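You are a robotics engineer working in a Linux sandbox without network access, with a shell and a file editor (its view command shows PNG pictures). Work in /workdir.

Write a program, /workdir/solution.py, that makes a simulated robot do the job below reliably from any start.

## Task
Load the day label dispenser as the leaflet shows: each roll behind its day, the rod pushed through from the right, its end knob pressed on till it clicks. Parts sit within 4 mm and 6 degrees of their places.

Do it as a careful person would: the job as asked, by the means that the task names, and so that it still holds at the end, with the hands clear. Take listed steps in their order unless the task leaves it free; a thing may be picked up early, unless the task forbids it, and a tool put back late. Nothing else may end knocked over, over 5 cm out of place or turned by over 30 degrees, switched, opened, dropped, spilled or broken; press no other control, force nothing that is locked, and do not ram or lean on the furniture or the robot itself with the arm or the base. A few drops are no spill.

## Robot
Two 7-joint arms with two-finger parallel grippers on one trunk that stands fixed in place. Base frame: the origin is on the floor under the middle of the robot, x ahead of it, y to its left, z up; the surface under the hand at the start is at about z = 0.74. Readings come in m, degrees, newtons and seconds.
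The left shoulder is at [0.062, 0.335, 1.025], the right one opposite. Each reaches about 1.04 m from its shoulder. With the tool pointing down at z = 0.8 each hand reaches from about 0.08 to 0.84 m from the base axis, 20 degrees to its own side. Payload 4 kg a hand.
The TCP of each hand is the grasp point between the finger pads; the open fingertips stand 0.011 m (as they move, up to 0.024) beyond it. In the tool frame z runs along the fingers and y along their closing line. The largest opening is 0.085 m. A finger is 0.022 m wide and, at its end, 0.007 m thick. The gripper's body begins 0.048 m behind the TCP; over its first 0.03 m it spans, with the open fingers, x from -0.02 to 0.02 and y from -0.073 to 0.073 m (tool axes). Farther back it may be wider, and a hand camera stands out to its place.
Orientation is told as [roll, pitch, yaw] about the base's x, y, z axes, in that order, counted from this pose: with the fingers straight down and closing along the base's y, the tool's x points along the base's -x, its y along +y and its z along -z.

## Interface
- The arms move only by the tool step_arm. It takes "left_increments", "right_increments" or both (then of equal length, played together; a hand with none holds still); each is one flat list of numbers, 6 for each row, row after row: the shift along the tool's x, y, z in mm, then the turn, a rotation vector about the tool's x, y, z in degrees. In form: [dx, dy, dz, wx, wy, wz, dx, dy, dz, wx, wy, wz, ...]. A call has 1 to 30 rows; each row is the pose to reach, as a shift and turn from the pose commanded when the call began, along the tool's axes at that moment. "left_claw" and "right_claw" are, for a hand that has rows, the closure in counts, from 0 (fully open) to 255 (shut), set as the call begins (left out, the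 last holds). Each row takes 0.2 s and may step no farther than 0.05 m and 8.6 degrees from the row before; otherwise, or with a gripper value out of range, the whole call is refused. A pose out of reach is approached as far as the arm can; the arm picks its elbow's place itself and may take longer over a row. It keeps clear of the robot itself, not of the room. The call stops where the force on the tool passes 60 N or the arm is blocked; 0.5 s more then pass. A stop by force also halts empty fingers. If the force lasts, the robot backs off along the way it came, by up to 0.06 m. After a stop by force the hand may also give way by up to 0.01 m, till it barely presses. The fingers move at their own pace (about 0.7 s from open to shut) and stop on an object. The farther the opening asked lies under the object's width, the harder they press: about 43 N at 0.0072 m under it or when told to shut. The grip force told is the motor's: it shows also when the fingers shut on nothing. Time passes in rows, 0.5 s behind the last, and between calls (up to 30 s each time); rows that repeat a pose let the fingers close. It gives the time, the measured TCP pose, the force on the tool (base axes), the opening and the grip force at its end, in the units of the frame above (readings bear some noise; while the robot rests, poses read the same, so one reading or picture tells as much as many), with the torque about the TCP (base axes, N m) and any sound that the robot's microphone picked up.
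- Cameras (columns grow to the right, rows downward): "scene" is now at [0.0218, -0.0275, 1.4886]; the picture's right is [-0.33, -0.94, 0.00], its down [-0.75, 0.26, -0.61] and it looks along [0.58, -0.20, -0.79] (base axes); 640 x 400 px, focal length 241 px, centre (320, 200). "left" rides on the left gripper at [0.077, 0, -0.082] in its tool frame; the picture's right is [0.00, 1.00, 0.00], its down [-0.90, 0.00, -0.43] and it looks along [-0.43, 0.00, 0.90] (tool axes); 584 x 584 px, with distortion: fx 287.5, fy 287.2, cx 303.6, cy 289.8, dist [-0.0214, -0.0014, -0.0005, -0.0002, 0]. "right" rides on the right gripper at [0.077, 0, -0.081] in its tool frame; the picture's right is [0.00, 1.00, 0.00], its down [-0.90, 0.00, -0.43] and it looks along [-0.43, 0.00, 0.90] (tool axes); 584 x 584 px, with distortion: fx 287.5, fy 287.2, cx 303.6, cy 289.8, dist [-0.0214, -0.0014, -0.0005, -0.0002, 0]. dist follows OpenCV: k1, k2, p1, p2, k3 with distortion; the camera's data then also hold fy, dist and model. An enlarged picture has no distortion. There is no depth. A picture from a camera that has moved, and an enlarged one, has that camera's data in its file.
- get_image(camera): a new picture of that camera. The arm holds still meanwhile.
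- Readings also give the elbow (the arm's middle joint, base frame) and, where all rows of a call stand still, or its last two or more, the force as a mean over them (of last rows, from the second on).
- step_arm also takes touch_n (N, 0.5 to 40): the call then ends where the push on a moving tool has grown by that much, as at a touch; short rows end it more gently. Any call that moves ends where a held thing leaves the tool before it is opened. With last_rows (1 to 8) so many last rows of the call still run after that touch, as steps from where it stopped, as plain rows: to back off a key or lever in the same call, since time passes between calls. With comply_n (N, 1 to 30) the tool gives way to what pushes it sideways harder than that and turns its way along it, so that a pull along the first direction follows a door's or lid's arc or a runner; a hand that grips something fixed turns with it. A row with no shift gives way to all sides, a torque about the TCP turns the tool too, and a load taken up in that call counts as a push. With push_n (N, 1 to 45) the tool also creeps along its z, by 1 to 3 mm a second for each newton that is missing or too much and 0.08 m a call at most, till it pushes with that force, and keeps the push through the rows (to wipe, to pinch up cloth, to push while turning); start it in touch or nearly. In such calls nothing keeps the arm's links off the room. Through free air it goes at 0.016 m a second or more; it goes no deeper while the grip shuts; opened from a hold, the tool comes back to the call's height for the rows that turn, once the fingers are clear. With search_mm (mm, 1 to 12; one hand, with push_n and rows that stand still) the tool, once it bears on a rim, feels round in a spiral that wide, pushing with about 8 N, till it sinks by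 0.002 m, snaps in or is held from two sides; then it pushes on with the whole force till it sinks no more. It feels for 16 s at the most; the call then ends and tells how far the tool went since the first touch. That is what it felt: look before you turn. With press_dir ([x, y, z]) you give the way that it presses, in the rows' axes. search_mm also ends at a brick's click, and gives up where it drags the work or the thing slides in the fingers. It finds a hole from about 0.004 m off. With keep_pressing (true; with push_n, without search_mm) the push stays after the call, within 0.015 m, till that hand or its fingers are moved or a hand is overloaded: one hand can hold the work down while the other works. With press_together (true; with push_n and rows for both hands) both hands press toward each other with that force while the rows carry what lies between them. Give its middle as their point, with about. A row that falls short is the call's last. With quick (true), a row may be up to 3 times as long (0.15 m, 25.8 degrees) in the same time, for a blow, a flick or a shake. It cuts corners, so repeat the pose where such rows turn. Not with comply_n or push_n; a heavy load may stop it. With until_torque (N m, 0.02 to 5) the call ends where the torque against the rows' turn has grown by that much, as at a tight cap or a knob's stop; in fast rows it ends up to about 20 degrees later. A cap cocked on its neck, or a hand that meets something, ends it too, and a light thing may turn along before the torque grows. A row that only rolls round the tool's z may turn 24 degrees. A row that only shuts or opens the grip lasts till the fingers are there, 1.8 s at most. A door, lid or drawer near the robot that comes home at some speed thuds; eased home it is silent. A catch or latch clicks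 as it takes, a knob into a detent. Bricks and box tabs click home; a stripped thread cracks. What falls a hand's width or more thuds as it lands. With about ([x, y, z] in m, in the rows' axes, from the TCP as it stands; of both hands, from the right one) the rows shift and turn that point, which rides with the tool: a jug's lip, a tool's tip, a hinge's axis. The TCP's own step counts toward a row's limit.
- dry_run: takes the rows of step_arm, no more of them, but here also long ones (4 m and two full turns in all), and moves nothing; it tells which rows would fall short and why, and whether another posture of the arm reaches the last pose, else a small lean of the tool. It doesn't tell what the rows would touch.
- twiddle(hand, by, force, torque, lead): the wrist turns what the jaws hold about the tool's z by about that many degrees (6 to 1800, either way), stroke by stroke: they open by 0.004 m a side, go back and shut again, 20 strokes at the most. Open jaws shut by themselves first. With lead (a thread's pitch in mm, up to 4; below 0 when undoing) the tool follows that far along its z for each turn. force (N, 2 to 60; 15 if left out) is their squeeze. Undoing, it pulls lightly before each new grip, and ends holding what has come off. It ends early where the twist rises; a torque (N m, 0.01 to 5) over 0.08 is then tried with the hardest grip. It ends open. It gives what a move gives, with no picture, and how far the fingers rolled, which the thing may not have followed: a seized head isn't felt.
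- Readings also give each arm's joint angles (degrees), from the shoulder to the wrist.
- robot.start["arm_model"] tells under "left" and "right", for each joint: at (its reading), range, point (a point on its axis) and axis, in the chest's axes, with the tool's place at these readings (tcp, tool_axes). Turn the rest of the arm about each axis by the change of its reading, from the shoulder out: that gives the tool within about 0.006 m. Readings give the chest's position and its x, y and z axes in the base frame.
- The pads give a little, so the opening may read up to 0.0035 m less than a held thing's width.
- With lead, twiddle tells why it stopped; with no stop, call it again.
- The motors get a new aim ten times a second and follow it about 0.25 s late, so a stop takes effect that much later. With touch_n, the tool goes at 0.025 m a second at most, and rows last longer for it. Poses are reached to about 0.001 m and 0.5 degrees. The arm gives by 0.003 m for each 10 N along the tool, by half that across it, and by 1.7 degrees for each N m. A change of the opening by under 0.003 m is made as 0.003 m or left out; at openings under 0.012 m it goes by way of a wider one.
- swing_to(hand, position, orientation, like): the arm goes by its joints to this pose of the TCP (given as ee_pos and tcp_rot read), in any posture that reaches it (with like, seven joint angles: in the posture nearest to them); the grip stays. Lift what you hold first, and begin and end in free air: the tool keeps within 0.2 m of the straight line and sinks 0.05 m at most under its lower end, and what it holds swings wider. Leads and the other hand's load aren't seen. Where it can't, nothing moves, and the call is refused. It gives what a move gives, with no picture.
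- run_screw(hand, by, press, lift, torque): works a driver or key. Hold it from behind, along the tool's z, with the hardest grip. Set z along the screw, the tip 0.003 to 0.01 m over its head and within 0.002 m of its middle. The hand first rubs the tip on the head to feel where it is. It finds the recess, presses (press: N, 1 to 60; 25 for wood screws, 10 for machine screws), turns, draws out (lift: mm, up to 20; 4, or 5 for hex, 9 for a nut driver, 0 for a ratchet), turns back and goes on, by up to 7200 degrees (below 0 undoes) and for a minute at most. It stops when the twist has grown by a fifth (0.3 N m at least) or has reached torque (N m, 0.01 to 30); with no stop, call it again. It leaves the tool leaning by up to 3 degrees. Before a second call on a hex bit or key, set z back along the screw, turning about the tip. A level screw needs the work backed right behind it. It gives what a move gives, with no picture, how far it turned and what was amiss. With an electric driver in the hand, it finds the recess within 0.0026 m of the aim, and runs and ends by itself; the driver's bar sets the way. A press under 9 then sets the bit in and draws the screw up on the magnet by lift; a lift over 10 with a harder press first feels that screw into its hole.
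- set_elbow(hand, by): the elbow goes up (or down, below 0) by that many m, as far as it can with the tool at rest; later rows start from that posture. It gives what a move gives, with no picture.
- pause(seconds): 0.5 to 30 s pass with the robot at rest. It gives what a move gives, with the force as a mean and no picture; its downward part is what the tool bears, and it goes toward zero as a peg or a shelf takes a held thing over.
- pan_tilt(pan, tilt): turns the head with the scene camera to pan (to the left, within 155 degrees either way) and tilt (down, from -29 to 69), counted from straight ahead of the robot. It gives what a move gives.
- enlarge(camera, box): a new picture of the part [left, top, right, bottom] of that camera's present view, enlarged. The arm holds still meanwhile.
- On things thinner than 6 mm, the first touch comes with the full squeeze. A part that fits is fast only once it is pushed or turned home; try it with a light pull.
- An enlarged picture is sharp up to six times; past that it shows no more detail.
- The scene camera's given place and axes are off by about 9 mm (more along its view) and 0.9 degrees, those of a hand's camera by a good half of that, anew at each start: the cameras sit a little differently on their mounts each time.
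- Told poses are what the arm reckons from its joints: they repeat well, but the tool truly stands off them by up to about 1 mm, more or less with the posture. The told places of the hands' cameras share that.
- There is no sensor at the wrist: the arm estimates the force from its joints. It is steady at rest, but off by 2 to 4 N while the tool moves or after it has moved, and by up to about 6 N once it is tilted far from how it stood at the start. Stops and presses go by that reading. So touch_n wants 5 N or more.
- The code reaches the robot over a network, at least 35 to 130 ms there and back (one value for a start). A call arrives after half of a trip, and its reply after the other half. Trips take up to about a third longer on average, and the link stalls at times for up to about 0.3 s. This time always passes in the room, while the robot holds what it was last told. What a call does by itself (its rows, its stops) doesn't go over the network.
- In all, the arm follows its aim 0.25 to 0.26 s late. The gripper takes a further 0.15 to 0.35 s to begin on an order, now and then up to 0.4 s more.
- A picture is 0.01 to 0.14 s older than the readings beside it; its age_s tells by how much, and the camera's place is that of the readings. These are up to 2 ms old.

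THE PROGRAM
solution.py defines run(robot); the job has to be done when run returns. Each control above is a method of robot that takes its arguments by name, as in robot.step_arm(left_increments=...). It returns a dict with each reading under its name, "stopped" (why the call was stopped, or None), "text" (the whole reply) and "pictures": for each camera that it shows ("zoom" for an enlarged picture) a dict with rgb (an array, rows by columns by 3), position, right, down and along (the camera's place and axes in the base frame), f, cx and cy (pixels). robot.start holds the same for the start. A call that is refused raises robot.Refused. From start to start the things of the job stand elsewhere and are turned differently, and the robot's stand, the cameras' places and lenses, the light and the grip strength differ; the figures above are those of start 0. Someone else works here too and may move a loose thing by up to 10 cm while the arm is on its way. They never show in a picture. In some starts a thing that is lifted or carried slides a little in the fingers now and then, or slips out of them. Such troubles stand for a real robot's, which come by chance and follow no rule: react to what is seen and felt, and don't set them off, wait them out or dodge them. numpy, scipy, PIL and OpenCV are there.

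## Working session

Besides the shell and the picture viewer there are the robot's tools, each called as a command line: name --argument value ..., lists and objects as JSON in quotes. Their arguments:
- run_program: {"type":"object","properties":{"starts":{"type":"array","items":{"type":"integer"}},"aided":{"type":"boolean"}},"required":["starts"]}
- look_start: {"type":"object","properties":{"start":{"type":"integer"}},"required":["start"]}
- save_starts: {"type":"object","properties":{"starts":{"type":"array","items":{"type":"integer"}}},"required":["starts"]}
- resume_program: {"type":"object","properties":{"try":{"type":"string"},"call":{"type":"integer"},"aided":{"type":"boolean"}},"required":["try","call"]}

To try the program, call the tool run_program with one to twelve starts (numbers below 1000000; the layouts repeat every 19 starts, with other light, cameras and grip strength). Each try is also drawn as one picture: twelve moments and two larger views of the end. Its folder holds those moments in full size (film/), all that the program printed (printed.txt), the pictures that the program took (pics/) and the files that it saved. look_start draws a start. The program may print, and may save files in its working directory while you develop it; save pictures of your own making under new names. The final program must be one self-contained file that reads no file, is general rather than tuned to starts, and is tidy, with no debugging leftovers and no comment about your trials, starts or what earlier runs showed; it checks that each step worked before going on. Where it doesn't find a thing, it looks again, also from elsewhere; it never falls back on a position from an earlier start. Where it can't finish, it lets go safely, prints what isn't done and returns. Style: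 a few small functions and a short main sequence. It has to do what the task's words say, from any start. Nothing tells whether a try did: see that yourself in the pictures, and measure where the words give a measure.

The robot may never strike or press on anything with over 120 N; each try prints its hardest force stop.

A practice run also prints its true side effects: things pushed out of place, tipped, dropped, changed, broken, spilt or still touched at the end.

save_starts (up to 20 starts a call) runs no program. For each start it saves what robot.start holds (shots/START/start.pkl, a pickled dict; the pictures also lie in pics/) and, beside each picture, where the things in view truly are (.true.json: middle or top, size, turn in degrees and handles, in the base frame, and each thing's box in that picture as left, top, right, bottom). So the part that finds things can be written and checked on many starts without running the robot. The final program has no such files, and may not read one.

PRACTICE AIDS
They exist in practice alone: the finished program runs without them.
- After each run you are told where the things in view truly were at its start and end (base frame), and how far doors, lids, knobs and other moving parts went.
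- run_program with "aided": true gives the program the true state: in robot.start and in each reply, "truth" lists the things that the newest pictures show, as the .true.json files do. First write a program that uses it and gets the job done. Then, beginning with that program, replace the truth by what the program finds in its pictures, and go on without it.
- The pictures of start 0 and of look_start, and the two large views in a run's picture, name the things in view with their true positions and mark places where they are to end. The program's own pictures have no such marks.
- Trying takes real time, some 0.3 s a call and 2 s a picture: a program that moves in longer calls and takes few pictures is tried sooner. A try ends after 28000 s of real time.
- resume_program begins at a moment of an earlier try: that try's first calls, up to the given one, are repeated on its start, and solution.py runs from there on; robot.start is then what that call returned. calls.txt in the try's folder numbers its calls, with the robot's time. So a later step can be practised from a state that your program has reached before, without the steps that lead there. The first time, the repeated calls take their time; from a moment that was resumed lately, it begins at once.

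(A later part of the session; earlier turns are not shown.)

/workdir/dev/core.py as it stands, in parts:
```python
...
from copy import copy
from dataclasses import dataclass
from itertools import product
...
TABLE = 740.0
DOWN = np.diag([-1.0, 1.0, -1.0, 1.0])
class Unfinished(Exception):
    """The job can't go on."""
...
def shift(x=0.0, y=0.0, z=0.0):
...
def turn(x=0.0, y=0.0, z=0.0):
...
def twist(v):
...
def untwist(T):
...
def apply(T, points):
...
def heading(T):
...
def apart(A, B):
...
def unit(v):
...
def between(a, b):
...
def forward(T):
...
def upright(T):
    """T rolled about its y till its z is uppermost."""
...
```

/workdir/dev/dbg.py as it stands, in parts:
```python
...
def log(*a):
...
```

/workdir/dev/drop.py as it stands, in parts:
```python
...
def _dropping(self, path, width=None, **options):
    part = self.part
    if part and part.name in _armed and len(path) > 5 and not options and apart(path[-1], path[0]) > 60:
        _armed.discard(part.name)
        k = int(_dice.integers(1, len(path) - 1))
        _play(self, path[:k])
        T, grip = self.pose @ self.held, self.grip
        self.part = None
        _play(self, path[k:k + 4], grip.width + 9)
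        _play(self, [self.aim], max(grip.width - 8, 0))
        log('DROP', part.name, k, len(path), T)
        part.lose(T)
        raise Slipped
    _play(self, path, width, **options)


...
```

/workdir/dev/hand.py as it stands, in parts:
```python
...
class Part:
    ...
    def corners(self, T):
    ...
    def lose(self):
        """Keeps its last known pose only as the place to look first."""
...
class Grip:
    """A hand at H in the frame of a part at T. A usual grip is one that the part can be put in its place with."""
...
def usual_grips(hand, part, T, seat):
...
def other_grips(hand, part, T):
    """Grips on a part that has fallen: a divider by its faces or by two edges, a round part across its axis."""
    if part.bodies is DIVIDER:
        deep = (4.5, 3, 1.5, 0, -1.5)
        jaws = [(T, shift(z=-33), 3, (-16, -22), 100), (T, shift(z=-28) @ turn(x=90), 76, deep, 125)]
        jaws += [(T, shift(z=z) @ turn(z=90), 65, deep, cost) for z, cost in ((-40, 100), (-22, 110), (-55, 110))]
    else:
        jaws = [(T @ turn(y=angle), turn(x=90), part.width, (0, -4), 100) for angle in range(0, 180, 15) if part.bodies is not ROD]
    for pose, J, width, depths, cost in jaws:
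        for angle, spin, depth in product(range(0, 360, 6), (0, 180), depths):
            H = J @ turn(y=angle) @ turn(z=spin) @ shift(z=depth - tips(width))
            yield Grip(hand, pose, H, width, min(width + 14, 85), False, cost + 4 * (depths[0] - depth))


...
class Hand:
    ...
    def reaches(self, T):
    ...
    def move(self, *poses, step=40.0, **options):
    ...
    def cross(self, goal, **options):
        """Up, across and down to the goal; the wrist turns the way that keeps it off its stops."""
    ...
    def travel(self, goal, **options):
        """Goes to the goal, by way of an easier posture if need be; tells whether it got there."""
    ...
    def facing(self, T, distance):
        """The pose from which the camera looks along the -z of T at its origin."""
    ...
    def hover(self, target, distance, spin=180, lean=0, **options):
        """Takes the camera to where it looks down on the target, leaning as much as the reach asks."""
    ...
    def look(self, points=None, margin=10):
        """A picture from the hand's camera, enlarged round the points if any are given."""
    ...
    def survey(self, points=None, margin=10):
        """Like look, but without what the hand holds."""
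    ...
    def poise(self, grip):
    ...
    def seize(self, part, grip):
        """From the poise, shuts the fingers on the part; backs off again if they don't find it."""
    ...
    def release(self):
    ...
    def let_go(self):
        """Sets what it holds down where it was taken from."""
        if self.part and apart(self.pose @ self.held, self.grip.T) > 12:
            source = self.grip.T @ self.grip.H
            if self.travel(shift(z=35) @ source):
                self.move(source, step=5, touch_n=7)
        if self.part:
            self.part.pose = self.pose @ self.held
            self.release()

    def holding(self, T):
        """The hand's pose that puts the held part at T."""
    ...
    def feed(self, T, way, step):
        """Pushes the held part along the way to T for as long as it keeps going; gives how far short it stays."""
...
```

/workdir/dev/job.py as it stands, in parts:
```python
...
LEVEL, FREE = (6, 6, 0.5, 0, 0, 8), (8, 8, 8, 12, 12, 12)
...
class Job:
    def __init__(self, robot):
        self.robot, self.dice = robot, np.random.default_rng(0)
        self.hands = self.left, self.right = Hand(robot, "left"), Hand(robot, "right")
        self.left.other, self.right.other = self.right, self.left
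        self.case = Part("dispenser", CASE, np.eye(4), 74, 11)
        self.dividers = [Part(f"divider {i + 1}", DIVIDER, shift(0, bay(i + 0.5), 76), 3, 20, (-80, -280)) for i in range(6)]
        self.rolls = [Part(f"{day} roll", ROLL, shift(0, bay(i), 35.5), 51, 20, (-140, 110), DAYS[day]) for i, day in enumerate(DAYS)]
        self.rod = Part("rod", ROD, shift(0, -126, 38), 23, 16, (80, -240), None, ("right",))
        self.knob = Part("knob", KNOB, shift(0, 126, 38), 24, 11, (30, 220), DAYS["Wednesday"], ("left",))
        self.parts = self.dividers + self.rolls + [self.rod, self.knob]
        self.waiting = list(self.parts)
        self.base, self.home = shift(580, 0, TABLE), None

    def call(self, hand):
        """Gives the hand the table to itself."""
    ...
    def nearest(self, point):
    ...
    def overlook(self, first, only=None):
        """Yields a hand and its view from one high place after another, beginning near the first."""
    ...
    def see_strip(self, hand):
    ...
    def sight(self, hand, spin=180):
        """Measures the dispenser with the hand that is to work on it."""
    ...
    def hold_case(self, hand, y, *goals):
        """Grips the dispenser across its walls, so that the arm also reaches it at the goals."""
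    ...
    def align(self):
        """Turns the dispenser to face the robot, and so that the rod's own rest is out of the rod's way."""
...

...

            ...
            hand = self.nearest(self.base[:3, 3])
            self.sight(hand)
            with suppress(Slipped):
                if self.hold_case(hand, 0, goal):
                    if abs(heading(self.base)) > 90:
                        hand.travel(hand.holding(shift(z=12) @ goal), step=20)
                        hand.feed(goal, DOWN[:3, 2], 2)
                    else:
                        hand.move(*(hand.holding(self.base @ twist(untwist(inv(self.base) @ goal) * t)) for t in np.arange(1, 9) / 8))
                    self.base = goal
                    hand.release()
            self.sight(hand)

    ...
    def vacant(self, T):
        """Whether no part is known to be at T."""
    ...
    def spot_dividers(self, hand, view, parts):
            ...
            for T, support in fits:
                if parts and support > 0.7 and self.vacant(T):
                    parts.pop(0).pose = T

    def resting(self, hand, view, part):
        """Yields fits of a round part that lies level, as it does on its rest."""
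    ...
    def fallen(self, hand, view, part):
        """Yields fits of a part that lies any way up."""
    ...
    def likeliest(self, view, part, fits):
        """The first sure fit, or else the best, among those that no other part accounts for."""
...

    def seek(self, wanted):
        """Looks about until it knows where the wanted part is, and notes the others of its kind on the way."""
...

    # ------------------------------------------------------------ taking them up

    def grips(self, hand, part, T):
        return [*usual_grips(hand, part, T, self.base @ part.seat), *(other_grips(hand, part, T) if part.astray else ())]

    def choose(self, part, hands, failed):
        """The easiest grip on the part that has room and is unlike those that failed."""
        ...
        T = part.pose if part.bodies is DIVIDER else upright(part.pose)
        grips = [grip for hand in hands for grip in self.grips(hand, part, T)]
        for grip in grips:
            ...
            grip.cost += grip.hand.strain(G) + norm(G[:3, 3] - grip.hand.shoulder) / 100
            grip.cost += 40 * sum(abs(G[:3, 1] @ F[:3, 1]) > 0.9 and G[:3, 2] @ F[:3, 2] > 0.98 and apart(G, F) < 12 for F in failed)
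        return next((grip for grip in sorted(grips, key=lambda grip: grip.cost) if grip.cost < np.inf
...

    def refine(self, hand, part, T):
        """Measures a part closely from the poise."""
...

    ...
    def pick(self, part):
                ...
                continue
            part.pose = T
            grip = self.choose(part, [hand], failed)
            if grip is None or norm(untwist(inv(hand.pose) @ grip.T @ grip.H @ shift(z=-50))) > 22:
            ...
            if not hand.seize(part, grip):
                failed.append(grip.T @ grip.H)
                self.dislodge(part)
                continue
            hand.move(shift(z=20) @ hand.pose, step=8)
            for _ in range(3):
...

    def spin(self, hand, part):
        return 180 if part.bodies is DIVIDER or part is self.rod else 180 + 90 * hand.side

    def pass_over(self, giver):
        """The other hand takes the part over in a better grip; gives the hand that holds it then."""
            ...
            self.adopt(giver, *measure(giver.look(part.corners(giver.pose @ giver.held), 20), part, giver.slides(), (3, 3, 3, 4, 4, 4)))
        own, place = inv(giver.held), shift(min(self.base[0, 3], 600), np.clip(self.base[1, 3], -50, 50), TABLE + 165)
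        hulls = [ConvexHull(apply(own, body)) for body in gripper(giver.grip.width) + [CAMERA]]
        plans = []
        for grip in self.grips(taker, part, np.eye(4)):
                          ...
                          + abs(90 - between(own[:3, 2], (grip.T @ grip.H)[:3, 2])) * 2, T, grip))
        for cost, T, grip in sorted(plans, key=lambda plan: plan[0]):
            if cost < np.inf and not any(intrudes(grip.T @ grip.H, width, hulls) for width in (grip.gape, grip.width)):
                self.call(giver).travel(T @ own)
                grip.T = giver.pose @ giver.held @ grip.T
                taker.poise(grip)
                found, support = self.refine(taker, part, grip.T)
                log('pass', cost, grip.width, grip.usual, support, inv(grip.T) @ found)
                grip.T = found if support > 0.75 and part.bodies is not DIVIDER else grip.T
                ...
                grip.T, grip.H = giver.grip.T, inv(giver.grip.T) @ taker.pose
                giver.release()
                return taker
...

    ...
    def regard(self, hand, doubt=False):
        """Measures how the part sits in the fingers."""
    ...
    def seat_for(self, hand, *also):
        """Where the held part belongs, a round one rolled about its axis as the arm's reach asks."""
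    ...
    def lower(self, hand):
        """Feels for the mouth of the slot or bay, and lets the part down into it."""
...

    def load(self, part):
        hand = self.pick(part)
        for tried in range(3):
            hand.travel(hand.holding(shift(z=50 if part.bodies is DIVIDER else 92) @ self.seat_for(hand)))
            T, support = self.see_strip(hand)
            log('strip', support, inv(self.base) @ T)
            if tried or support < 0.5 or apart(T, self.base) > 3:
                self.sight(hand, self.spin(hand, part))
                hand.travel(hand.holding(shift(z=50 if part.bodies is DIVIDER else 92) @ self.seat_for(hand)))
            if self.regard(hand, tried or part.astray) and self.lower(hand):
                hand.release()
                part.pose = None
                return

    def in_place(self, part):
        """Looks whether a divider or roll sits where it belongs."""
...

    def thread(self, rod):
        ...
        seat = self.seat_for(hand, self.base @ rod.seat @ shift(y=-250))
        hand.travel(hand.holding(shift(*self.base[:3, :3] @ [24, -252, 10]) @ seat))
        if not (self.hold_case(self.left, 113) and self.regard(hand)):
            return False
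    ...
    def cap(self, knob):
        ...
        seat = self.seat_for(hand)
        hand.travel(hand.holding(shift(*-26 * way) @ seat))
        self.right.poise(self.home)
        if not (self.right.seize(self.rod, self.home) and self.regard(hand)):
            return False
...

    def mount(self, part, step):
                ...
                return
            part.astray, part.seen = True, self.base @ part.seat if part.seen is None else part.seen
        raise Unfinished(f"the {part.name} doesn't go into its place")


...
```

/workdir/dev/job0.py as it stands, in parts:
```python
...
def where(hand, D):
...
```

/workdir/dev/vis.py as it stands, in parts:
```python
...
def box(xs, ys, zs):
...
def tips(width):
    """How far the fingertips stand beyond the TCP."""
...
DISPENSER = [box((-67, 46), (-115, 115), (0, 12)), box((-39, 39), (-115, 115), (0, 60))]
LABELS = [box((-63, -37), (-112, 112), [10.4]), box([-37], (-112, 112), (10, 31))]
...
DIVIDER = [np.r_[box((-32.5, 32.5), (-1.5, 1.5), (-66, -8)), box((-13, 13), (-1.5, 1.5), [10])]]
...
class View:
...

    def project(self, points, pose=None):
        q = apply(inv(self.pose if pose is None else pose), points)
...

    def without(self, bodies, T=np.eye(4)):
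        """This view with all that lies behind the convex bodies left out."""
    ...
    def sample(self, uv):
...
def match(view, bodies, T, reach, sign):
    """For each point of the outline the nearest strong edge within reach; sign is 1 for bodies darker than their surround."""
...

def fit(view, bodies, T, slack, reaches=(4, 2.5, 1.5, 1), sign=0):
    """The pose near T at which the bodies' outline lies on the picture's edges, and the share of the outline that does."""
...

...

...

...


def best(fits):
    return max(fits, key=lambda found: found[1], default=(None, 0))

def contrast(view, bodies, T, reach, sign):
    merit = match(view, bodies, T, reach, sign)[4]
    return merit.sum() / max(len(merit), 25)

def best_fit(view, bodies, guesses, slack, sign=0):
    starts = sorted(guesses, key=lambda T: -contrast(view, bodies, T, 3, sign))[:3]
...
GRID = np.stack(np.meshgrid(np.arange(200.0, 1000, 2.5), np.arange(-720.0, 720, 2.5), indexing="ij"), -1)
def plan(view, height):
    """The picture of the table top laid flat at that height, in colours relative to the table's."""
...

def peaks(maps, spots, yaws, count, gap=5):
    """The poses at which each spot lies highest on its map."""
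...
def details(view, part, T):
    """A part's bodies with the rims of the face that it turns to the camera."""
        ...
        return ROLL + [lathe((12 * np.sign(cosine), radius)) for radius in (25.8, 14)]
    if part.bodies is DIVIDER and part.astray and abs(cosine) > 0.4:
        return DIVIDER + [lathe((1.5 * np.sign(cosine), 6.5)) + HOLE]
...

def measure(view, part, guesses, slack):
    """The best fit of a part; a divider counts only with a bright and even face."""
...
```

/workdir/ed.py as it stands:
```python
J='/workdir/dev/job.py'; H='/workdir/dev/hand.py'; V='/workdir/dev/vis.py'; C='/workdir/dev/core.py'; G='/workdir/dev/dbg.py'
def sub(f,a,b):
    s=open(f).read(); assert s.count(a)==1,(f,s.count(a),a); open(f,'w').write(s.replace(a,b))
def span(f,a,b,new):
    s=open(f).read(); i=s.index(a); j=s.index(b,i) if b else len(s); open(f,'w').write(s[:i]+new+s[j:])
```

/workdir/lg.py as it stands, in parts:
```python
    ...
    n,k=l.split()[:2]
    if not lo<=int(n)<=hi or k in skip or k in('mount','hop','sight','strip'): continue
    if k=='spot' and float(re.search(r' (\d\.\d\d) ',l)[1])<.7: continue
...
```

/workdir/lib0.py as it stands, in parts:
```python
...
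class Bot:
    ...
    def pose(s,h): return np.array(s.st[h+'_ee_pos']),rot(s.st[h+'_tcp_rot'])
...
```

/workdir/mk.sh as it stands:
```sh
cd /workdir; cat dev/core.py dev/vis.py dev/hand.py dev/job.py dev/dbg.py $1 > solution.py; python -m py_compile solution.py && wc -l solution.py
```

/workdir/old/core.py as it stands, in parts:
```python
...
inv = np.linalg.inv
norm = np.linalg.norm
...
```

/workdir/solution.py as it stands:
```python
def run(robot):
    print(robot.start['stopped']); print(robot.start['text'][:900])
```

```bash
cd /workdir; cat > e2.py <<'EOF'
from ed import *
# ---- vision
sub(V,'''    def project(self, points''','''    def __iter__(self):
        """One view may stand where several are taken."""
        yield self

    def project(self, points''')
span(V,'def fit(view, bodies','def best(fits)','''def fit(views, bodies, T, slack, reaches=(4, 2.5, 1.5, 1), sign=0):
    """The pose near T at which the bodies' outline lies on the pictures' edges, and the share of the outline that does."""
    slack = np.r_[slack, 0.3]
    free, start, v = np.flatnonzero(slack), T, np.zeros(7)

    def misses(view, points, uv, normal, scale, merit):
        pixels = ((view.project(apply(start @ twist(v), points)) - uv) * normal).sum(1) + v[6]
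        return np.where(merit > 0, pixels / np.maximum(scale, 1.5), 99)

    def cost(values):
        v[free] = values
        e = np.concatenate([misses(*edge) for edge in edges]) / (0.25 * reach)
        return np.r_[np.sign(e) * np.sqrt(np.log1p(e * e)), values / slack[free]]

    for reach in reaches:
        edges = [(view, *match(view, bodies, T, reach, sign)) for view in views]
        v[free] = least_squares(cost, v[free], method="lm", xtol=1e-3, ftol=1e-5).x
        T = start @ twist(v)
    miss = np.concatenate([misses(*edge) for edge in edges])
    return T, (np.abs(miss) < 0.5).sum() / max(len(miss), 25)


''')
sub(V,'''def contrast(view, bodies, T, reach, sign):
    merit = match(view, bodies, T, reach, sign)[4]''','''def contrast(views, bodies, T, reach, sign):
    merit = np.concatenate([match(view, bodies, T, reach, sign)[4] for view in views])''')
span(V,'def best_fit(view','GRID =','''def best_fit(views, bodies, guesses, slack, sign=0):
    starts = sorted(guesses, key=lambda T: -contrast(views, bodies, T, 3, sign))[:3]
    fits = (fit(views, bodies, T, slack, sign=sign) for T in starts)
    return max(fits, key=lambda found: found[1] + contrast(views, bodies, found[0], 1, sign))


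''')
sub(V,'''def peaks(maps''','''def clutter(view):
    """A function that tells how much stands on the table round some points."""
    dark = cv2.blur((plan(view, 0).min(2) < 0.55).astype(np.float32), (5, 5))
    return lambda points: map_coordinates(dark, (points[:, :2] - GRID[0, 0]).T / 2.5, order=1)


def peaks(maps''')
sub(V,'part.bodies is DIVIDER and part.astray and abs','part.bodies is DIVIDER and abs')
span(V,'def measure(view',None,'''def measure(views, part, guesses, slack):
    """The best fit of a part. A divider counts only with a bright and even face; one that stands is brighter than its surround."""
    view, standing = next(iter(views)), part.bodies is DIVIDER and not all(slack)
    T, support = best_fit(views, DIVIDER if standing else details(view, part, guesses[0]), guesses, slack, -standing)
    if part.bodies is DIVIDER:
        face = view.sample(view.project(apply(T, box((-25, -13, 13, 25), [0], (-55, -40, -27, -14))))[None])[0]
        even = abs(facing(view, T)) < 0.4 or np.median(norm(face / np.median(face, 0) - 1, axis=1)) < 0.2
        log('face', np.median(face) / np.percentile(view.rgb, 80), support) if support > 0.7 else None
        support *= even and np.median(face) > 0.55 * np.percentile(view.rgb, 80)
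    return T, support
''')
# ---- job
sub(J,'self.base, self.home = shift(580, 0, TABLE), None','self.base, self.home, self.clutter = shift(580, 0, TABLE), None, None')
sub(J,'''                if parts and support > 0.7 and self.vacant(T):
                    parts.pop(0).pose = T
''','''                if parts and support > 0.7 and self.vacant(T):
                    part = parts.pop(0)
                    part.pose, part.astray = T, False
''')
span(J,'    def seek(self, wanted)','    # ------------------------------------------------------------ taking','''    def study(self, hand, part, T):
        """Measures a fallen part from two sides."""
        middle, views = part.corners(T).mean(0), []
        for aside in (-45, 45):
            hand.hover(middle + [0, aside, 0], 190)
            view = hand.survey(part.corners(T), 20)
            for other in self.parts:
                if other.pose is not None and norm(other.corners(other.pose).mean(0) - view.pose[:3, 3]) < norm(middle - view.pose[:3, 3]):
                    view = view.without(other.bodies, other.pose)
            views.append(view)
        nudges = self.dice.normal(0, 1, (150, 6)) * [1.5, 1.5, 5, 6, 6, 2]
        return measure(views, part, [T] + [shift(*middle) @ twist(v) @ shift(*-middle) @ T for v in nudges], FREE)

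    def seek(self, wanted):
        """Looks about until it knows where the wanted part is, and notes the others of its kind on the way."""
        usual = forward(self.base) @ shift(*wanted.near)
        for tried, (hand, view) in enumerate(self.overlook(usual if wanted.seen is None else wanted.seen)):
            missing = [part for part in self.waiting if part.bodies is wanted.bodies and part.pose is None]
            beside = view.without(DISPENSER, self.base)
            if wanted.bodies is DIVIDER:
                self.spot_dividers(hand, beside, sorted(missing, key=lambda part: part.astray))
            for part in missing:
                if part is self.rod or not (part.astray or part.bodies is DIVIDER):
                    T, support = self.likeliest(view, part, self.resting(hand, beside, part))
                    part.pose = upright(T) if support > 0.78 else None
            if wanted.pose is None and (wanted.astray or tried > 3) and wanted is not self.rod:
                T, support = self.likeliest(view, wanted, self.fallen(hand, view.without(LABELS, self.base), wanted))
                if support > 0.6:
                    T, support = self.study(hand, wanted, T)
                    log('study', wanted.name, support, T)
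                    wanted.pose, wanted.astray = T if support > 0.68 else None, True
            if wanted.pose is not None:
                self.clutter = clutter(view.without(wanted.bodies, wanted.pose))
                return
        raise Unfinished(f"the {wanted.name} is nowhere to be seen")

''')
sub(J,'''            grip.cost += 40 * sum(''','''            if not grip.usual:
                fingertips = apply(G, box((-10, 10), (-grip.gape / 2 - 4, grip.gape / 2 + 4), [tips(grip.gape)]))
                grip.cost += 60 * (self.clutter(fingertips) * (fingertips[:, 2] < TABLE + 25)).max()
            grip.cost += 40 * sum(''')
span(J,'    def refine(self','    def spin(self','''    def refine(self, hand, part, T, slack):
        """Measures a part closely from the poise."""
        guesses = [T @ twist([x, y, 0, 0, 0, angle]) for x in (0, -4, 4) for y in (0, -2, 2, -4, 4, -6, 6) for angle in (0, -4, 4)]
        return measure(hand.look(part.corners(T)), part, guesses, slack)

    def dislodge(self, part):
        """Draws a divider that lies awkwardly down its slope and toward free room with the fingertips."""
        T = part.pose
        normal = T[:3, 1] * np.sign(T[2, 1])
        if part.bodies is DIVIDER and normal[2] > 0.7:
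            face = apply(T, box(range(-32, 33, 16), [0], range(-66, 0, 16)))
            gain = 2 * normal + 0.2 * unit(self.base[:3, 3] - T[:3, 3]) + self.dice.normal(0, 0.05, 3)
            way = max((turn(z=angle)[:3, 0] for angle in range(0, 360, 15)),
                      key=lambda way: gain @ way - sum(3 * self.clutter(face + far * way).mean() for far in (20, 40, 60)))
            spot = apply(T, [0, 0, -26]) + 12 * np.cross(normal, np.cross(way, normal))
            hand = self.nearest(spot)
            H = next(H for H in (shift(*spot) @ turn(y=-lean) @ turn(z=180) @ DOWN @ shift(z=-tips(0)) for lean in range(0, 90, 5)) if hand.reaches(H))
            if hand.travel(shift(z=20) @ H, width=12):
                hand.move(shift(z=-10) @ H, step=3, touch_n=6)
                log('drag', inv(H) @ hand.pose, way)
                hand.move(shift(*50 * way) @ hand.pose, step=3, push_n=7)
                log('dragged', inv(H) @ hand.pose)
                hand.move(shift(z=30) @ hand.pose)

    def take(self, part, grip):
        """From the poise, makes sure where a part on its rest is, and grips it."""
        hand = grip.hand
        if not part.astray:
            T, support = self.refine(hand, part, grip.T, (4, 4, 1, 0, 0, 4))
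            log('hover', part.name, hand.name, grip.width, grip.cost, support, T, inv(grip.T) @ T)
            if support < 0.7:
                for other in self.waiting:
                    other.pose = None if other.bodies is part.bodies else other.pose
                return False
            grip.T = part.pose = T
        return hand.seize(part, grip)

    def pick(self, part):
        """Takes the part up in a usual grip and gives the hand that holds it."""
        failed, sighted = [], None
        for _ in range(9):
            if part.pose is None:
                self.seek(part)
            grip = self.choose(part, self.hands, failed)
            log('choose', part.name, part.astray, grip and (grip.hand.name, grip.width, grip.cost), part.pose)
            if grip:
                hand = self.call(grip.hand)
                if hand is not sighted and grip.usual:
                    self.sight(sighted := hand, self.spin(hand, part))
                if not hand.poise(grip):
                    failed += [grip.T @ grip.H] * 2
                    continue
                if self.take(part, grip):
                    hand.move(shift(z=20) @ hand.pose, step=8)
                    for _ in range(3):
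                        hand = hand if hand.grip.usual else self.pass_over(hand)
                    if hand.grip.usual:
                        if hand is not sighted:
                            self.sight(self.call(hand), self.spin(hand, part))
                        return hand
                    self.let_go()
                failed += [grip.T @ grip.H] * (part.pose is not None)
            if part.pose is not None:
                self.dislodge(part)
                part.lose()
        raise Unfinished(f"the {part.name} can't be picked up")

''')
sub(J,'''                self.call(giver).travel(T @ own)
                grip.T = giver.pose @ giver.held @ grip.T
                taker.poise(grip)
                found, support = self.refine(taker, part, grip.T)
''','''                there = self.call(giver).travel(T @ own)
                grip.T = giver.pose @ giver.held @ grip.T
                if not (there and taker.poise(grip)):
                    return giver
                found, support = self.refine(taker, part, grip.T, FREE)
''')
sub(J,'''        for cost, T, grip in sorted(plans, key=lambda plan: plan[0]):''','''        for cost, T, grip in sorted(plans, key=lambda plan: plan[0]):''')
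sub(J,'''        own, place = inv(giver.held), shift(min(self.base[0, 3], 600), np.clip(self.base[1, 3], -50, 50), TABLE + 165)
''','''        own, place = inv(giver.held), shift(min(self.base[0, 3], 600), np.clip(self.base[1, 3], -50, 50), TABLE + 165)
        place = place @ turn(z=self.dice.uniform(-15, 15))
''')
span(J,'    def load(self','    def in_place','''    def load(self, part):
        hand, above = self.pick(part), shift(z=50 if part.bodies is DIVIDER else 92)
        for tried in range(3):
            there = hand.travel(hand.holding(above @ self.seat_for(hand)))
            T, support = self.see_strip(hand)
            log('strip', support, inv(self.base) @ T)
            if tried or support < 0.5 or apart(T, self.base) > 3:
                self.sight(hand, self.spin(hand, part))
                there = hand.travel(hand.holding(above @ self.seat_for(hand)))
            if there and self.regard(hand, tried or part.astray) and self.lower(hand):
                part.pose = hand.pose @ hand.held
                hand.release()
                return

''')
sub(J,'''        hand.travel(hand.holding(shift(*self.base[:3, :3] @ [24, -252, 10]) @ seat))
        if not (self.hold_case(self.left, 113) and self.regard(hand)):''','''        if not (hand.travel(hand.holding(shift(*self.base[:3, :3] @ [24, -252, 10]) @ seat))
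                and self.hold_case(self.left, 113) and self.regard(hand)):''')
sub(J,'''        hand.travel(hand.holding(shift(*-26 * way) @ seat))
        self.right.poise(self.home)
        if not (self.right.seize(self.rod, self.home) and self.regard(hand)):''','''        if not (hand.travel(hand.holding(shift(*-26 * way) @ seat))
                and self.right.poise(self.home) and self.right.seize(self.rod, self.home) and self.regard(hand)):''')
sub(J,'''            part.astray, part.seen = True, self.base @ part.seat if part.seen is None else part.seen
''','''            part.lose()
''')
sub('/workdir/dev/drop.py','        part.lose(T)\n','        part.pose = T\n')
EOF
python e2.py && sh mk.sh dev/drop.py
```

```text
1349 solution.py
```

```bash
cd /workdir; cat > e3.py <<'EOF'
from ed import *
sub(J,"other.pose = None if other.bodies is part.bodies else other.pose","other.pose = None if other.bodies is part.bodies and other is not part else other.pose")
sub(J,'''                failed += [grip.T @ grip.H] * (part.pose is not None)
            if part.pose is not None:
                self.dislodge(part)
                part.lose()
''','''                failed.append(grip.T @ grip.H)
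            self.dislodge(part)
            part.lose()
''')
sub(J,'def choose(self, part, hands, failed)','def choose(self, part, failed)')
sub(J,'grips = [grip for hand in hands for','grips = [grip for hand in self.hands for')
sub(J,'self.choose(part, self.hands, failed)','self.choose(part, failed)')
EOF
python e3.py && sh mk.sh
```

```text
1310 solution.py
```

run_program --starts '[7,18]' --aided true

```text
start 7: the program ran to its end; ended at 1038 s after 614 calls; force stops 0; side effects: none; picture: runs/025_start7/film.png
truly, at the start (base frame, m): label dispenser middle [0.615, 0.196, 0.768], turned -111.0 degrees; roll divider middle [0.577, -0.075, 0.786], turned -79.0 degrees; roll divider middle [0.585, -0.116, 0.786], turned -79.0 degrees; roll divider middle [0.593, -0.157, 0.786], turned -79.0 degrees; roll divider middle [0.601, -0.198, 0.786], turned -79.0 degrees; roll divider middle [0.609, -0.24, 0.786], turned -79.0 degrees; roll divider middle [0.618, -0.281, 0.786], turned -79.0 degrees; monday label roll middle [0.446, 0.292, 0.773], turned -88.0 degrees; tuesday label roll middle [0.444, 0.124, 0.773], turned -88.0 degrees; wednesday label roll middle [0.448, 0.46, 0.773], turned -89.0 degrees; thursday label roll middle [0.444, 0.18, 0.773], turned -89.0 degrees; friday label roll middle [0.447, 0.404, 0.773], turned -88.0 degrees; saturday label roll middle [0.445, 0.236, 0.773], turned -88.0 degrees; sunday label roll middle [0.446, 0.348, 0.773], turned -89.0 degrees; dispenser rod middle [0.769, -0.062, 0.767], turned 176.0 degrees; end knob middle [0.638, 0.447, 0.76], turned -36.0 degrees
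truly, at the end (base frame, m): label dispenser middle [0.614, 0.2, 0.768], turned -110.0 degrees; roll divider middle [0.65, 0.269, 0.788], turned -110.0 degrees; roll divider middle [0.639, 0.241, 0.788], turned -110.0 degrees; roll divider middle [0.628, 0.211, 0.788], turned -110.0 degrees; roll divider middle [0.618, 0.182, 0.788], turned -110.0 degrees; roll divider middle [0.607, 0.153, 0.788], turned -110.0 degrees; roll divider middle [0.596, 0.124, 0.788], turned -110.0 degrees; monday label roll middle [0.655, 0.284, 0.775], turned 157.0 degrees; tuesday label roll middle [0.646, 0.254, 0.776], turned 161.0 degrees; wednesday label roll middle [0.634, 0.226, 0.775], turned 157.0 degrees; thursday label roll middle [0.624, 0.196, 0.776], turned 161.0 degrees; friday label roll middle [0.613, 0.166, 0.776], turned 160.0 degrees; saturday label roll middle [0.603, 0.138, 0.776], turned 160.0 degrees; sunday label roll middle [0.592, 0.11, 0.776], turned 160.0 degrees; dispenser rod middle [0.62, 0.189, 0.777], turned 160.0 degrees; end knob middle [0.666, 0.315, 0.777], turned -20.0 degrees

start 18: the program ran to its end; ended at 674 s after 413 calls; force stops 0; side effects: none; picture: runs/025_start18/film.png
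truly, at the start (base frame, m): label dispenser middle [0.615, -0.024, 0.768], turned 96.0 degrees; roll divider middle [0.537, -0.199, 0.786], turned -92.0 degrees; roll divider middle [0.535, -0.241, 0.786], turned -92.0 degrees; roll divider middle [0.534, -0.283, 0.786], turned -92.0 degrees; roll divider middle [0.532, -0.325, 0.786], turned -92.0 degrees; roll divider middle [0.53, -0.367, 0.786], turned -92.0 degrees; roll divider middle [0.529, -0.409, 0.786], turned -92.0 degrees; monday label roll middle [0.446, 0.147, 0.773], turned -86.0 degrees; tuesday label roll middle [0.461, -0.02, 0.773], turned -86.0 degrees; wednesday label roll middle [0.431, 0.315, 0.773], turned -86.0 degrees; thursday label roll middle [0.456, 0.036, 0.773], turned -86.0 degrees; friday label roll middle [0.436, 0.259, 0.773], turned -86.0 degrees; saturday label roll middle [0.451, 0.091, 0.773], turned -86.0 degrees; sunday label roll middle [0.441, 0.203, 0.773], turned -86.0 degrees; dispenser rod middle [0.757, -0.285, 0.767], turned 170.0 degrees; end knob middle [0.747, 0.258, 0.76], turned -30.0 degrees
truly, at the end (base frame, m): label dispenser middle [0.594, -0.021, 0.768], turned -84.0 degrees; roll divider middle [0.612, -0.098, 0.788], turned -84.0 degrees; roll divider middle [0.596, 0.057, 0.788], turned -84.0 degrees; roll divider middle [0.598, 0.026, 0.788], turned -84.0 degrees; roll divider middle [0.602, -0.005, 0.788], turned -85.0 degrees; roll divider middle [0.605, -0.036, 0.788], turned -85.0 degrees; roll divider middle [0.608, -0.067, 0.788], turned -84.0 degrees; monday label roll middle [0.593, 0.072, 0.776], turned 6.0 degrees; tuesday label roll middle [0.596, 0.041, 0.776], turned 5.0 degrees; wednesday label roll middle [0.601, 0.01,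 0.776], turned -174.0 degrees; thursday label roll middle [0.605, -0.02, 0.776], turned 6.0 degrees; friday label roll middle [0.609, -0.051, 0.776], turned -173.0 degrees; saturday label roll middle [0.611, -0.082, 0.776], turned -174.0 degrees; sunday label roll middle [0.613, -0.113, 0.776], turned -173.0 degrees; dispenser rod middle [0.604, -0.028, 0.777], turned -174.0 degrees; end knob middle [0.591, 0.105, 0.777], turned 7.0 degrees
```

```bash
cd /workdir; sed -i "s/'mount','hop','sight','strip')/'mount','hop','sight','strip','face')/" lg.py; python lg.py 025_start7 0 330 spot,reach,grip,dividers,hover,held,lower | cut -c1-130; cat runs/025_start*/printed.txt; grep face runs/025*/log.txt | awk '{print $3}' | sort -n | head -12 | tr '\n' ' '
```

```text
14 unwind left [12 15 -1.5 134 8 3 -21] [65 14 -1.7 16 26 -88]
20 unwind left [-11 17 -19 128 11 9 74] [-52 -57 94 16 27 88]
53 choose d 1 False [left 3 7] [575 -75 814 0 0 11]
63 STOP step_arm stopped in row 8 (left hand): the held thing left the tool
63 SOUND heard: thud
63 TRUE d 1 off [-27 -77 -135] at [591 40 745] -111.0 84 0.00
65 check d 1 0.00 [-6 0.6 22 1.8 0 3]
73 study d 1 0.89 [601 68 741 21 116 116]
73 choose d 1 True [left 65 113] [601 68 741 21 116 116]
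83 pass 190.0 3 False 1.00 [-0.4 -0.8 1.5 -0.2 -1.3 0.3]
93 pass 190.1 65 False 0.65 [0.3 0.2 -0.8 -0.1 -0.2 0.5]
104 pass 190.0 3 False 1.00 [4 -0.8 0.8 0.1 4 0]
112 SOUND heard: thud
116 drag [0.2 0.1 10 0.1 -0.2 -0.2] [-0.7 0.7 0]
117 dragged [-35 -35 63 0 -0.1 -0.2]
127 study d 1 0.92 [567 9 742 89 12 12]
127 choose d 1 True [left 65 120] [567 9 742 89 12 12]
133 drag [0 -0.3 -2.0 -0.2 -0.3 0.1] [-0.9 0.5 0]
134 dragged [-41 -24 -1.8 -0.1 0.3 0.1]
143 study d 1 0.97 [527 30 742 -15 119 -120]
143 choose d 1 True [left 65 123] [527 30 742 -15 119 -120]
153 pass 190.0 3 False 0.84 [5 0.6 -5 -1.0 -13 -1.3]
163 pass 190.1 3 False 1.00 [0.6 0.2 0.1 -0.2 9 0]
173 pass 190.2 3 False 1.00 [4 0.8 3 -0.6 4 -0.3]
181 SOUND heard: thud
191 study d 1 0.91 [524 -16 745 -82 -57 63]
191 choose d 1 True [right 76 146] [524 -16 745 -82 -57 63]
202 pass 190.1 65 False 0.00 [0.4 0.4 -2.9 0.6 -0.3 0.1]
210 unwind right [-47 12 -29 108 4 62 16] [2.0 12 0.3 2.1 0 0.4]
213 unwind left [6 51 -0.2 81 -54 61 -58] [26 2.4 0.6 -0.5 -0.8 -0.5]
218 pass 215.0 76 False 0.00 [-4 9 -3 -4 -2.1 2.9]
229 pass 201.6 65 False 0.96 [-0.1 -44 -17 45 0.2 0.7]
237 SOUND heard: thud
247 study d 1 0.95 [588 55 742 18 -117 -118]
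247 choose d 1 True [left 65 113] [588 55 742 18 -117 -118]
257 pass 191.5 3 False 1.00 [-0.7 -0.3 -2.9 -1.7 -1.2 -0.3]
267 pass 126.7 3 True 1.00 [1.0 -1.5 -4 -0.6 1.3 -0.3]
278 doubt 0.69 [-0.7 -0.2 0 0 0 0]
281 TRUE d 1 off [-1.3 -2.3 3] at [650 264 838] -111.0 1 2.8
288 unwind left [-22 39 -25 123 14 -20 14] [44 -14 33 -0.1 45 -0.1]
292 check d 1 0.96 [0.1 -0.1 0.1 -0.1 0 0]
292 choose d 2 False [left 3 7] [584 -117 814 0 0 12]
312 check d 2 1.00 [0.2 0.5 -0.3 -0.1 0 -0.1]
312 choose d 3 False [left 3 16] [592 -157 814 0 0 11]
0.31 0.51 0.61 0.63 0.64 0.67 0.68 0.68 0.68 0.68 0.69 0.69 
```

View /workdir/runs/025_start18/film.png

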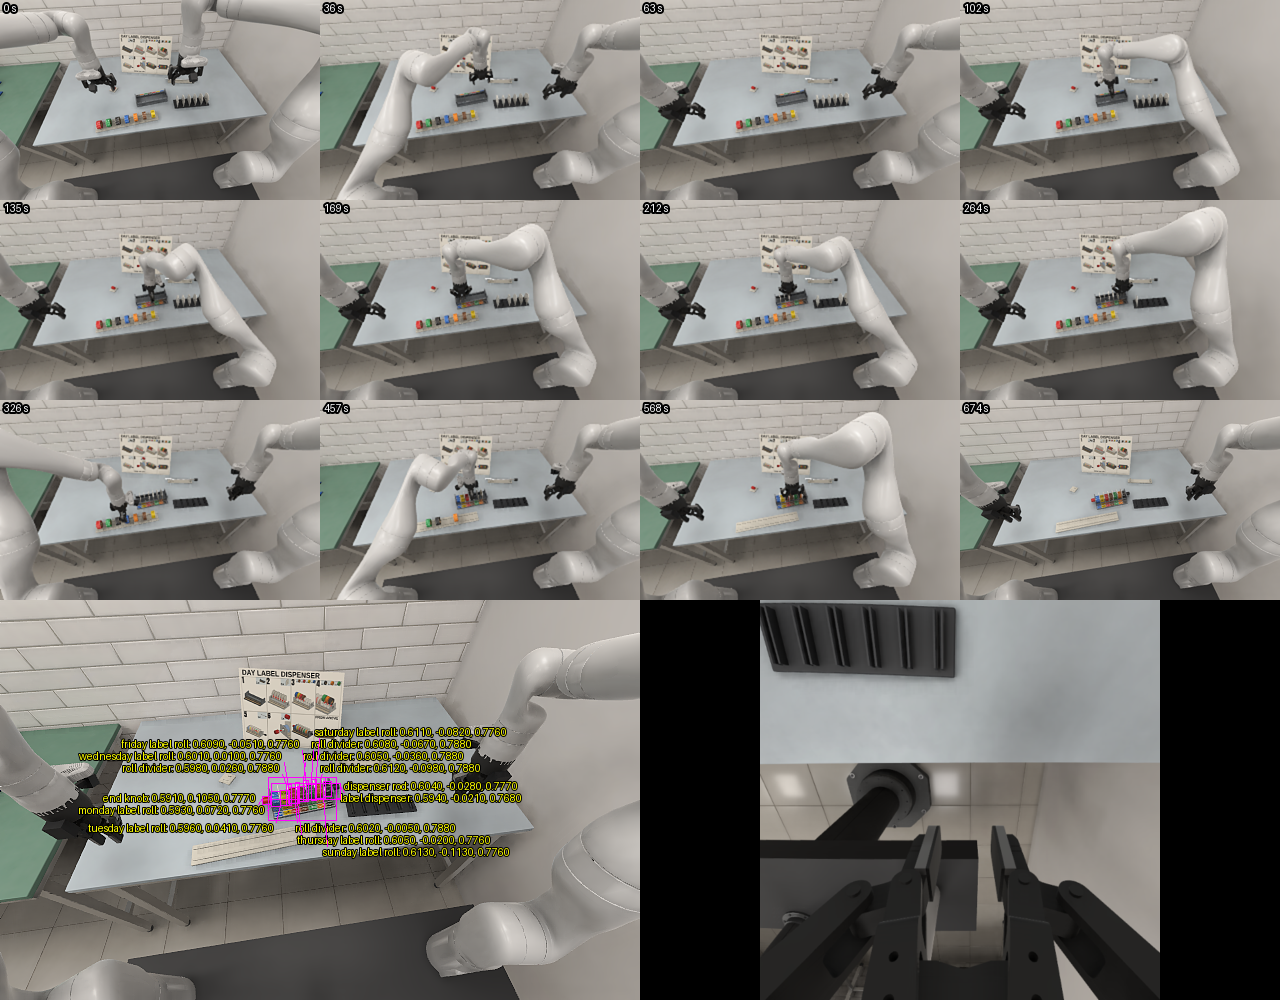

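```bash
cd /workdir; for r in 025_start7 025_start18; do awk '$2=="face"{f=f" "$3"/"$4; next} f!=""{print $1,$2,$3,$4":"f; f=""}' runs/$r/log.txt | awk '{m=9; for(i=5;i<=NF;i++){split($i,a,"/"); if(a[1]<m)m=a[1]} if(m<0.8)print}' | cut -c1-140; done; python lg.py 025_start7 330 700 spot,reach,grip,dividers,hover,held,lower,check,choose | cut -c1-130;  python lg.py 025_start18 0 700 spot,reach,grip,dividers,hover,held,lower,check,choose
```

```text
53 dividers [[[575.4 -75.2]: 1.05/1.00 0.77/0.81 0.69/0.83 0.69/1.00 0.70/0.83 0.68/0.79
68 dividers [[[576.9 -54.7]: 0.87/0.84 0.67/0.79
121 dividers [[[580.4 -54.3]: 0.88/1.00 0.63/0.84 0.61/0.70 0.74/0.76
138 dividers [[[577.2 -55.9]: 0.88/1.00 0.64/0.88
202 pass 190.1 65: 0.31/1.00
209 held divider 1: 0.51/0.81
225 held divider 1: 0.68/0.80
257 pass 191.5 3: 0.79/1.00
379 check divider 5: 0.73/0.99
72 dividers [[[533.5 -197.2]: 0.71/0.86 1.15/1.00 0.78/0.86 0.68/0.85 0.68/0.88
92 check divider 1: 0.74/0.99
112 check divider 2: 0.75/0.99
175 dividers [[[537.4 -194.9]: 0.73/0.79 0.70/0.85
198 check divider 6: 0.75/0.97
540 TRUE Sunday off [0.1 -1.6 4] at [446 348 799] 96.0 91 50.8
568 bush 1.00 [-0.2 0 0.7 0 0 0]
572 rod [0 0] -0.45
597 touch [0 0] 0.91
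607 SOUND heard: snap
607 press 10 True
8 seek D 1.00 [606 -24 742 -1.8 0.3 -175]
49 align [605 -25 740 0 0 -175] [605 -25 740 0 0 5]
57 STOP step_arm stopped in row 4 (right hand): the arm was blocked
57 unwind right [31 58 4 64 -4 59 -112] [2.7 5 12 -0.7 0.5 0.5]
58 STOP step_arm stopped in row 5 (right hand): the arm was blocked
59 STOP step_arm stopped in row 3 (right hand): the arm was blocked
60 STOP step_arm stopped in row 4 (right hand): the arm was blocked
61 STOP step_arm stopped in row 2 (right hand): the arm was blocked
184 TRUE d 6 off [0.4 0.4 -4] at [612 -100 833] -85.0 0 2.7
186 doubt 0.93 [1.4 0.9 0 0.2 0 0]
259 TRUE Wednesday off [0.1 -3 6] at [601 4 874] 89.0 93 50.4
366 bush 1.00 [0.3 0 0.6 0 0 0]
370 rod [0 0] -0.84
395 touch [0 0] 1.00
406 SOUND heard: snap
406 press 11 True
```

```bash
cd /workdir; awk '$1>=48 && $1<=80' runs/025_start18/log.txt | grep -v face | cut -c1-260; sed -n 50,66p runs/025_start18/calls.txt | cut -c1-150; ls runs/025_start18/film; cat mont.py | head -20
```

```text
49 spot rod 0.89 [735.0 -403.4 766.0 0.00 0.00 -10.4]
49 align [604.8 -24.6 739.6 -0.00 -0.00 -174.6] [604.8 -24.6 739.6 0.00 0.00 5.4]
51 sight right 1.00 [605.1 -24.5 739.7 -0.00 -0.00 -174.5]
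54 reach dispenser [-0.33 -0.15 0.13 0.20 0.00 0.06]
55 grip 74.0
57 STOP step_arm stopped in row 4 (right hand): the arm was blocked; the commanded pose is now the measured one
57 unwind right [30.8 57.8 3.6 63.9 -3.5 59.3 -112.2] [2.7 4.6 12.4 -0.70 0.50 0.49]
58 STOP step_arm stopped in row 5 (right hand): the arm was blocked; the commanded pose is now the measured one
59 STOP step_arm stopped in row 3 (right hand): the arm was blocked; the commanded pose is now the measured one
60 STOP step_arm stopped in row 4 (right hand): the arm was blocked; the commanded pose is now the measured one
61 STOP step_arm stopped in row 2 (right hand): the arm was blocked; the commanded pose is now the measured one
69 sight right 1.00 [604.4 -22.8 739.3 0.00 0.00 5.4]
72 dividers [[[533.5 -197.2] 0.39] [[534.7 -240.5] 0.86] [[533.2 -282.7] 1.00] [[531.5 -325.0] 0.86] [[529.8 -365.7] 0.85] [[528.5 -408.3] 0.88] [[524.9 -414.7] 0.38]]
72 choose divider 1 False [right 3 5.3] [534.7 -240.5 814.0 0.00 0.00 -2.2]
74 sight right 1.00 [604.2 -23.1 739.5 0.00 0.00 5.4]
76 hover divider 1 right 3 5.3 0.99 [534.5 -240.8 813.7 0.00 0.00 -2.4] [-0.19 -0.28 -0.27 0.00 0.00 -0.20]
78 reach divider 1 [-0.03 0.39 0.34 0.10 0.10 -0.07]
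79 grip 2.7
50 98.5 s step_arm
51 98.5 s enlarge
52 102.5 s step_arm
53 103.2 s step_arm
54 105.3 s step_arm
55 107.2 s step_arm
56 113.7 s step_arm
57 115.5 s step_arm
58 117.3 s step_arm
59 118.4 s step_arm
60 120.3 s step_arm
61 121.0 s step_arm
62 127.1 s swing_to
63 131.0 s step_arm
64 132.8 s step_arm
65 133.5 s step_arm
66 135.4 s step_arm
00_0s.png
01_36s.png
02_63s.png
03_102s.png
04_135s.png
05_169s.png
06_212s.png
07_264s.png
08_326s.png
09_457s.png
10_568s.png
11_674s.png
import sys,os
from PIL import Image,ImageDraw
def mont(files,out,cols=3,size=None):
    ims=[Image.open(f).convert('RGB') for f in files]
    if size: ims=[im.resize((size,int(im.height*size/im.width)),Image.LANCZOS) for im in ims]
    w=max(i.width for i in ims); h=max(i.height for i in ims)
    W=Image.new('RGB',(w*min(cols,len(ims)),h*((len(ims)+cols-1)//cols)))
    for k,(im,f) in enumerate(zip(ims,files)):
        ImageDraw.Draw(im).text((3,3),os.path.basename(f),fill=(255,0,255)); W.paste(im,(w*(k%cols),h*(k//cols)))
    W.save(out)
if __name__=='__main__':
    mont(sys.argv[4:],sys.argv[1],int(sys.argv[2]),int(sys.argv[3]) or None)
```

```bash
cd /workdir; cat > dev/t.py <<'EOF'
def _run(robot):
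    h = Hand(robot, 'right'); h.other = Hand(robot, 'left')
    def say(t):
        r = robot.pause(seconds=0.5); print(t, np.round(h.pose[:3,3],1), r['right_wrist_force'], r['right_wrist_torque'], r['right_opening'])
    say('start')
    P = h.pose.copy()
    for z in (5, 10, 15, 20, 40, 80):
        h.move(shift(z=z) @ P, step=10); say(z)
    h.move(shift(z=80) @ P @ turn(z=30), step=10); say('turned')
    h.move(shift(z=130) @ P @ turn(z=30), step=40); say('up')
    h.move(shift(z=20) @ P, step=20); say('down')
    h.move(P, step=2, touch_n=7); say('set')
EOF
sh mk.sh dev/t.py
```

```text
1322 solution.py
```

resume_program --try "025_start18" --call 55

```text
start 18: the program ran to its end; ended at 135 s after 25 calls; force stops 0; side effects: day holder is still touched; picture: runs/026_start18/film.png
truly, at the start (base frame, m): label dispenser middle [0.615, -0.024, 0.768], turned 96.0 degrees; roll divider middle [0.537, -0.199, 0.786], turned -92.0 degrees; roll divider middle [0.535, -0.241, 0.786], turned -92.0 degrees; roll divider middle [0.534, -0.283, 0.786], turned -92.0 degrees; roll divider middle [0.532, -0.325, 0.786], turned -92.0 degrees; roll divider middle [0.53, -0.367, 0.786], turned -92.0 degrees; roll divider middle [0.529, -0.409, 0.786], turned -92.0 degrees; monday label roll middle [0.446, 0.147, 0.773], turned -86.0 degrees; tuesday label roll middle [0.461, -0.02, 0.773], turned -86.0 degrees; wednesday label roll middle [0.431, 0.315, 0.773], turned -86.0 degrees; thursday label roll middle [0.456, 0.036, 0.773], turned -86.0 degrees; friday label roll middle [0.436, 0.259, 0.773], turned -86.0 degrees; saturday label roll middle [0.451, 0.091, 0.773], turned -86.0 degrees; sunday label roll middle [0.441, 0.203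, 0.773], turned -86.0 degrees; dispenser rod middle [0.757, -0.285, 0.767], turned 170.0 degrees; end knob middle [0.747, 0.258, 0.76], turned -30.0 degrees
truly, at the end (base frame, m): label dispenser middle [0.617, -0.022, 0.776], turned 96.0 degrees; roll divider middle [0.537, -0.199, 0.786], turned -92.0 degrees; roll divider middle [0.535, -0.241, 0.786], turned -92.0 degrees; roll divider middle [0.534, -0.283, 0.786], turned -92.0 degrees; roll divider middle [0.532, -0.325, 0.786], turned -92.0 degrees; roll divider middle [0.53, -0.367, 0.786], turned -92.0 degrees; roll divider middle [0.529, -0.409, 0.786], turned -92.0 degrees; monday label roll middle [0.446, 0.147, 0.773], turned -86.0 degrees; tuesday label roll middle [0.461, -0.02, 0.773], turned -86.0 degrees; wednesday label roll middle [0.431, 0.315, 0.773], turned -86.0 degrees; thursday label roll middle [0.456, 0.036, 0.773], turned -86.0 degrees; friday label roll middle [0.436, 0.259, 0.773], turned -86.0 degrees; saturday label roll middle [0.451, 0.091, 0.773], turned -86.0 degrees; sunday label roll middle [0.441, 0.203, 0.773], turned -86.0 degrees; dispenser rod middle [0.757, -0.285, 0.767], turned 170.0 degrees; end knob middle [0.747, 0.258, 0.76], turned -30.0 degrees
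start [604.8 -24.9 773.8] [1.7, 1.1, 0.8] [-0.09, 0.74, -0.11] 0.074
5 [604.2 -25.2 773. ] [0.3, -0.1, -14.3] [-0.01, 0.19, 0.15] 0.074
10 [602.7 -25.6 780.3] [-0.7, -0.2, -15.4] [-0.04, 0.08, 0.07] 0.074
15 [604.  -25.3 786.4] [-0.3, -0.7, -15.8] [0.04, 0.05, 0.08] 0.074
20 [608.1 -23.2 805.8] [0.1, 0.2, -16.4] [-0.04, 0.12, 0.05] 0.074
40 [605.  -25.1 813.5] [-0.3, -0.3, -16.0] [0.19, 0.14, 0.01] 0.074
80 [604.9 -24.2 854.2] [-0.3, -0.3, -16.2] [0.0, 0.06, 0.09] 0.074
turned [605.2 -24.8 853.1] [-0.8, 0.0, -15.8] [-0.06, 0.13, 0.14] 0.074
up [602.3 -25.5 890.7] [0.2, 0.1, -16.8] [0.02, 0.19, 0.1] 0.074
down [607.3 -25.4 799.3] [0.2, -0.8, -16.6] [0.16, 0.23, 0.11] 0.074
set [607.7 -23.2 781.2] [0.3, -0.4, -16.4] [0.02, 0.16, 0.11] 0.074
```

```bash
cd /workdir; cat > e4.py <<'EOF'
from ed import *
sub(V,'np.median(face) > 0.55 *','np.median(face) > 0.48 *')
sub(V,"        log('face', np.median(face) / np.percentile(view.rgb, 80), support) if support > 0.7 else None\n","")
span(J,'''                    if abs(heading(self.base)) > 90:
''','''            self.sight(hand)

    # ------------------------------------------------------------ finding''','''                    if abs(heading(self.base)) > 90:
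                        hand.cross(hand.holding(shift(z=30) @ goal), step=10)
                        hand.feed(goal, DOWN[:3, 2], 2)
                    else:
                        hand.move(*(hand.holding(self.base @ twist(untwist(inv(self.base) @ goal) * t)) for t in np.arange(1, 9) / 8))
                    self.base = hand.pose @ hand.held
                    hand.release()
''')
sub(H,'if self.travel(shift(z=35) @ source):','if self.travel(shift(z=70) @ source):')
sub(H,'''            yield Grip(hand, pose, H, width, min(width + 14, 85), False, cost + 4 * (depths[0] - depth))''',
'''            in_the_way = abs(100 - between(H[:3, 2], DOWN[:3, 2])) / 3 if part.bodies is DIVIDER else 0
            yield Grip(hand, pose, H, width, min(width + 14, 85), False, cost + 4 * (depths[0] - depth) + in_the_way)''')
sub(J,'''        return [*usual_grips(hand, part, T, self.base @ part.seat), *(other_grips(hand, part, T) if part.astray else ())]''',
'''        """A hand's grips on the part; the unusual ones are worth less if the other hand can't finish the work."""
        grips = list(usual_grips(hand, part, T, self.base @ part.seat))
        if part.astray:
            detour = 0 if any(usual_grips(hand.other, part, T, self.base @ part.seat)) else 60
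            grips += [replace(grip, cost=grip.cost + detour) for grip in other_grips(hand, part, T)]
        return grips''')
sub(C,'from dataclasses import dataclass','from dataclasses import dataclass, replace')
span(J,'''                found, support = self.refine(taker''','''                giver.release()''','''                if part.bodies is not DIVIDER:
                    found, support = self.refine(taker, part, grip.T, FREE)
                    grip.T = found if support > 0.75 else grip.T
                log('pass', cost, grip.width, grip.usual)
                if not taker.seize(part, grip):
                    return giver
                now, before = part.corners(grip.T), part.corners(giver.grip.T)
                grip.T = shift(*(before - now).mean(0)[:2], before[:, 2].min() - now[:, 2].min()) @ grip.T
''')
EOF
python e4.py && sh mk.sh dev/drop.py
```

```text
1355 solution.py
```

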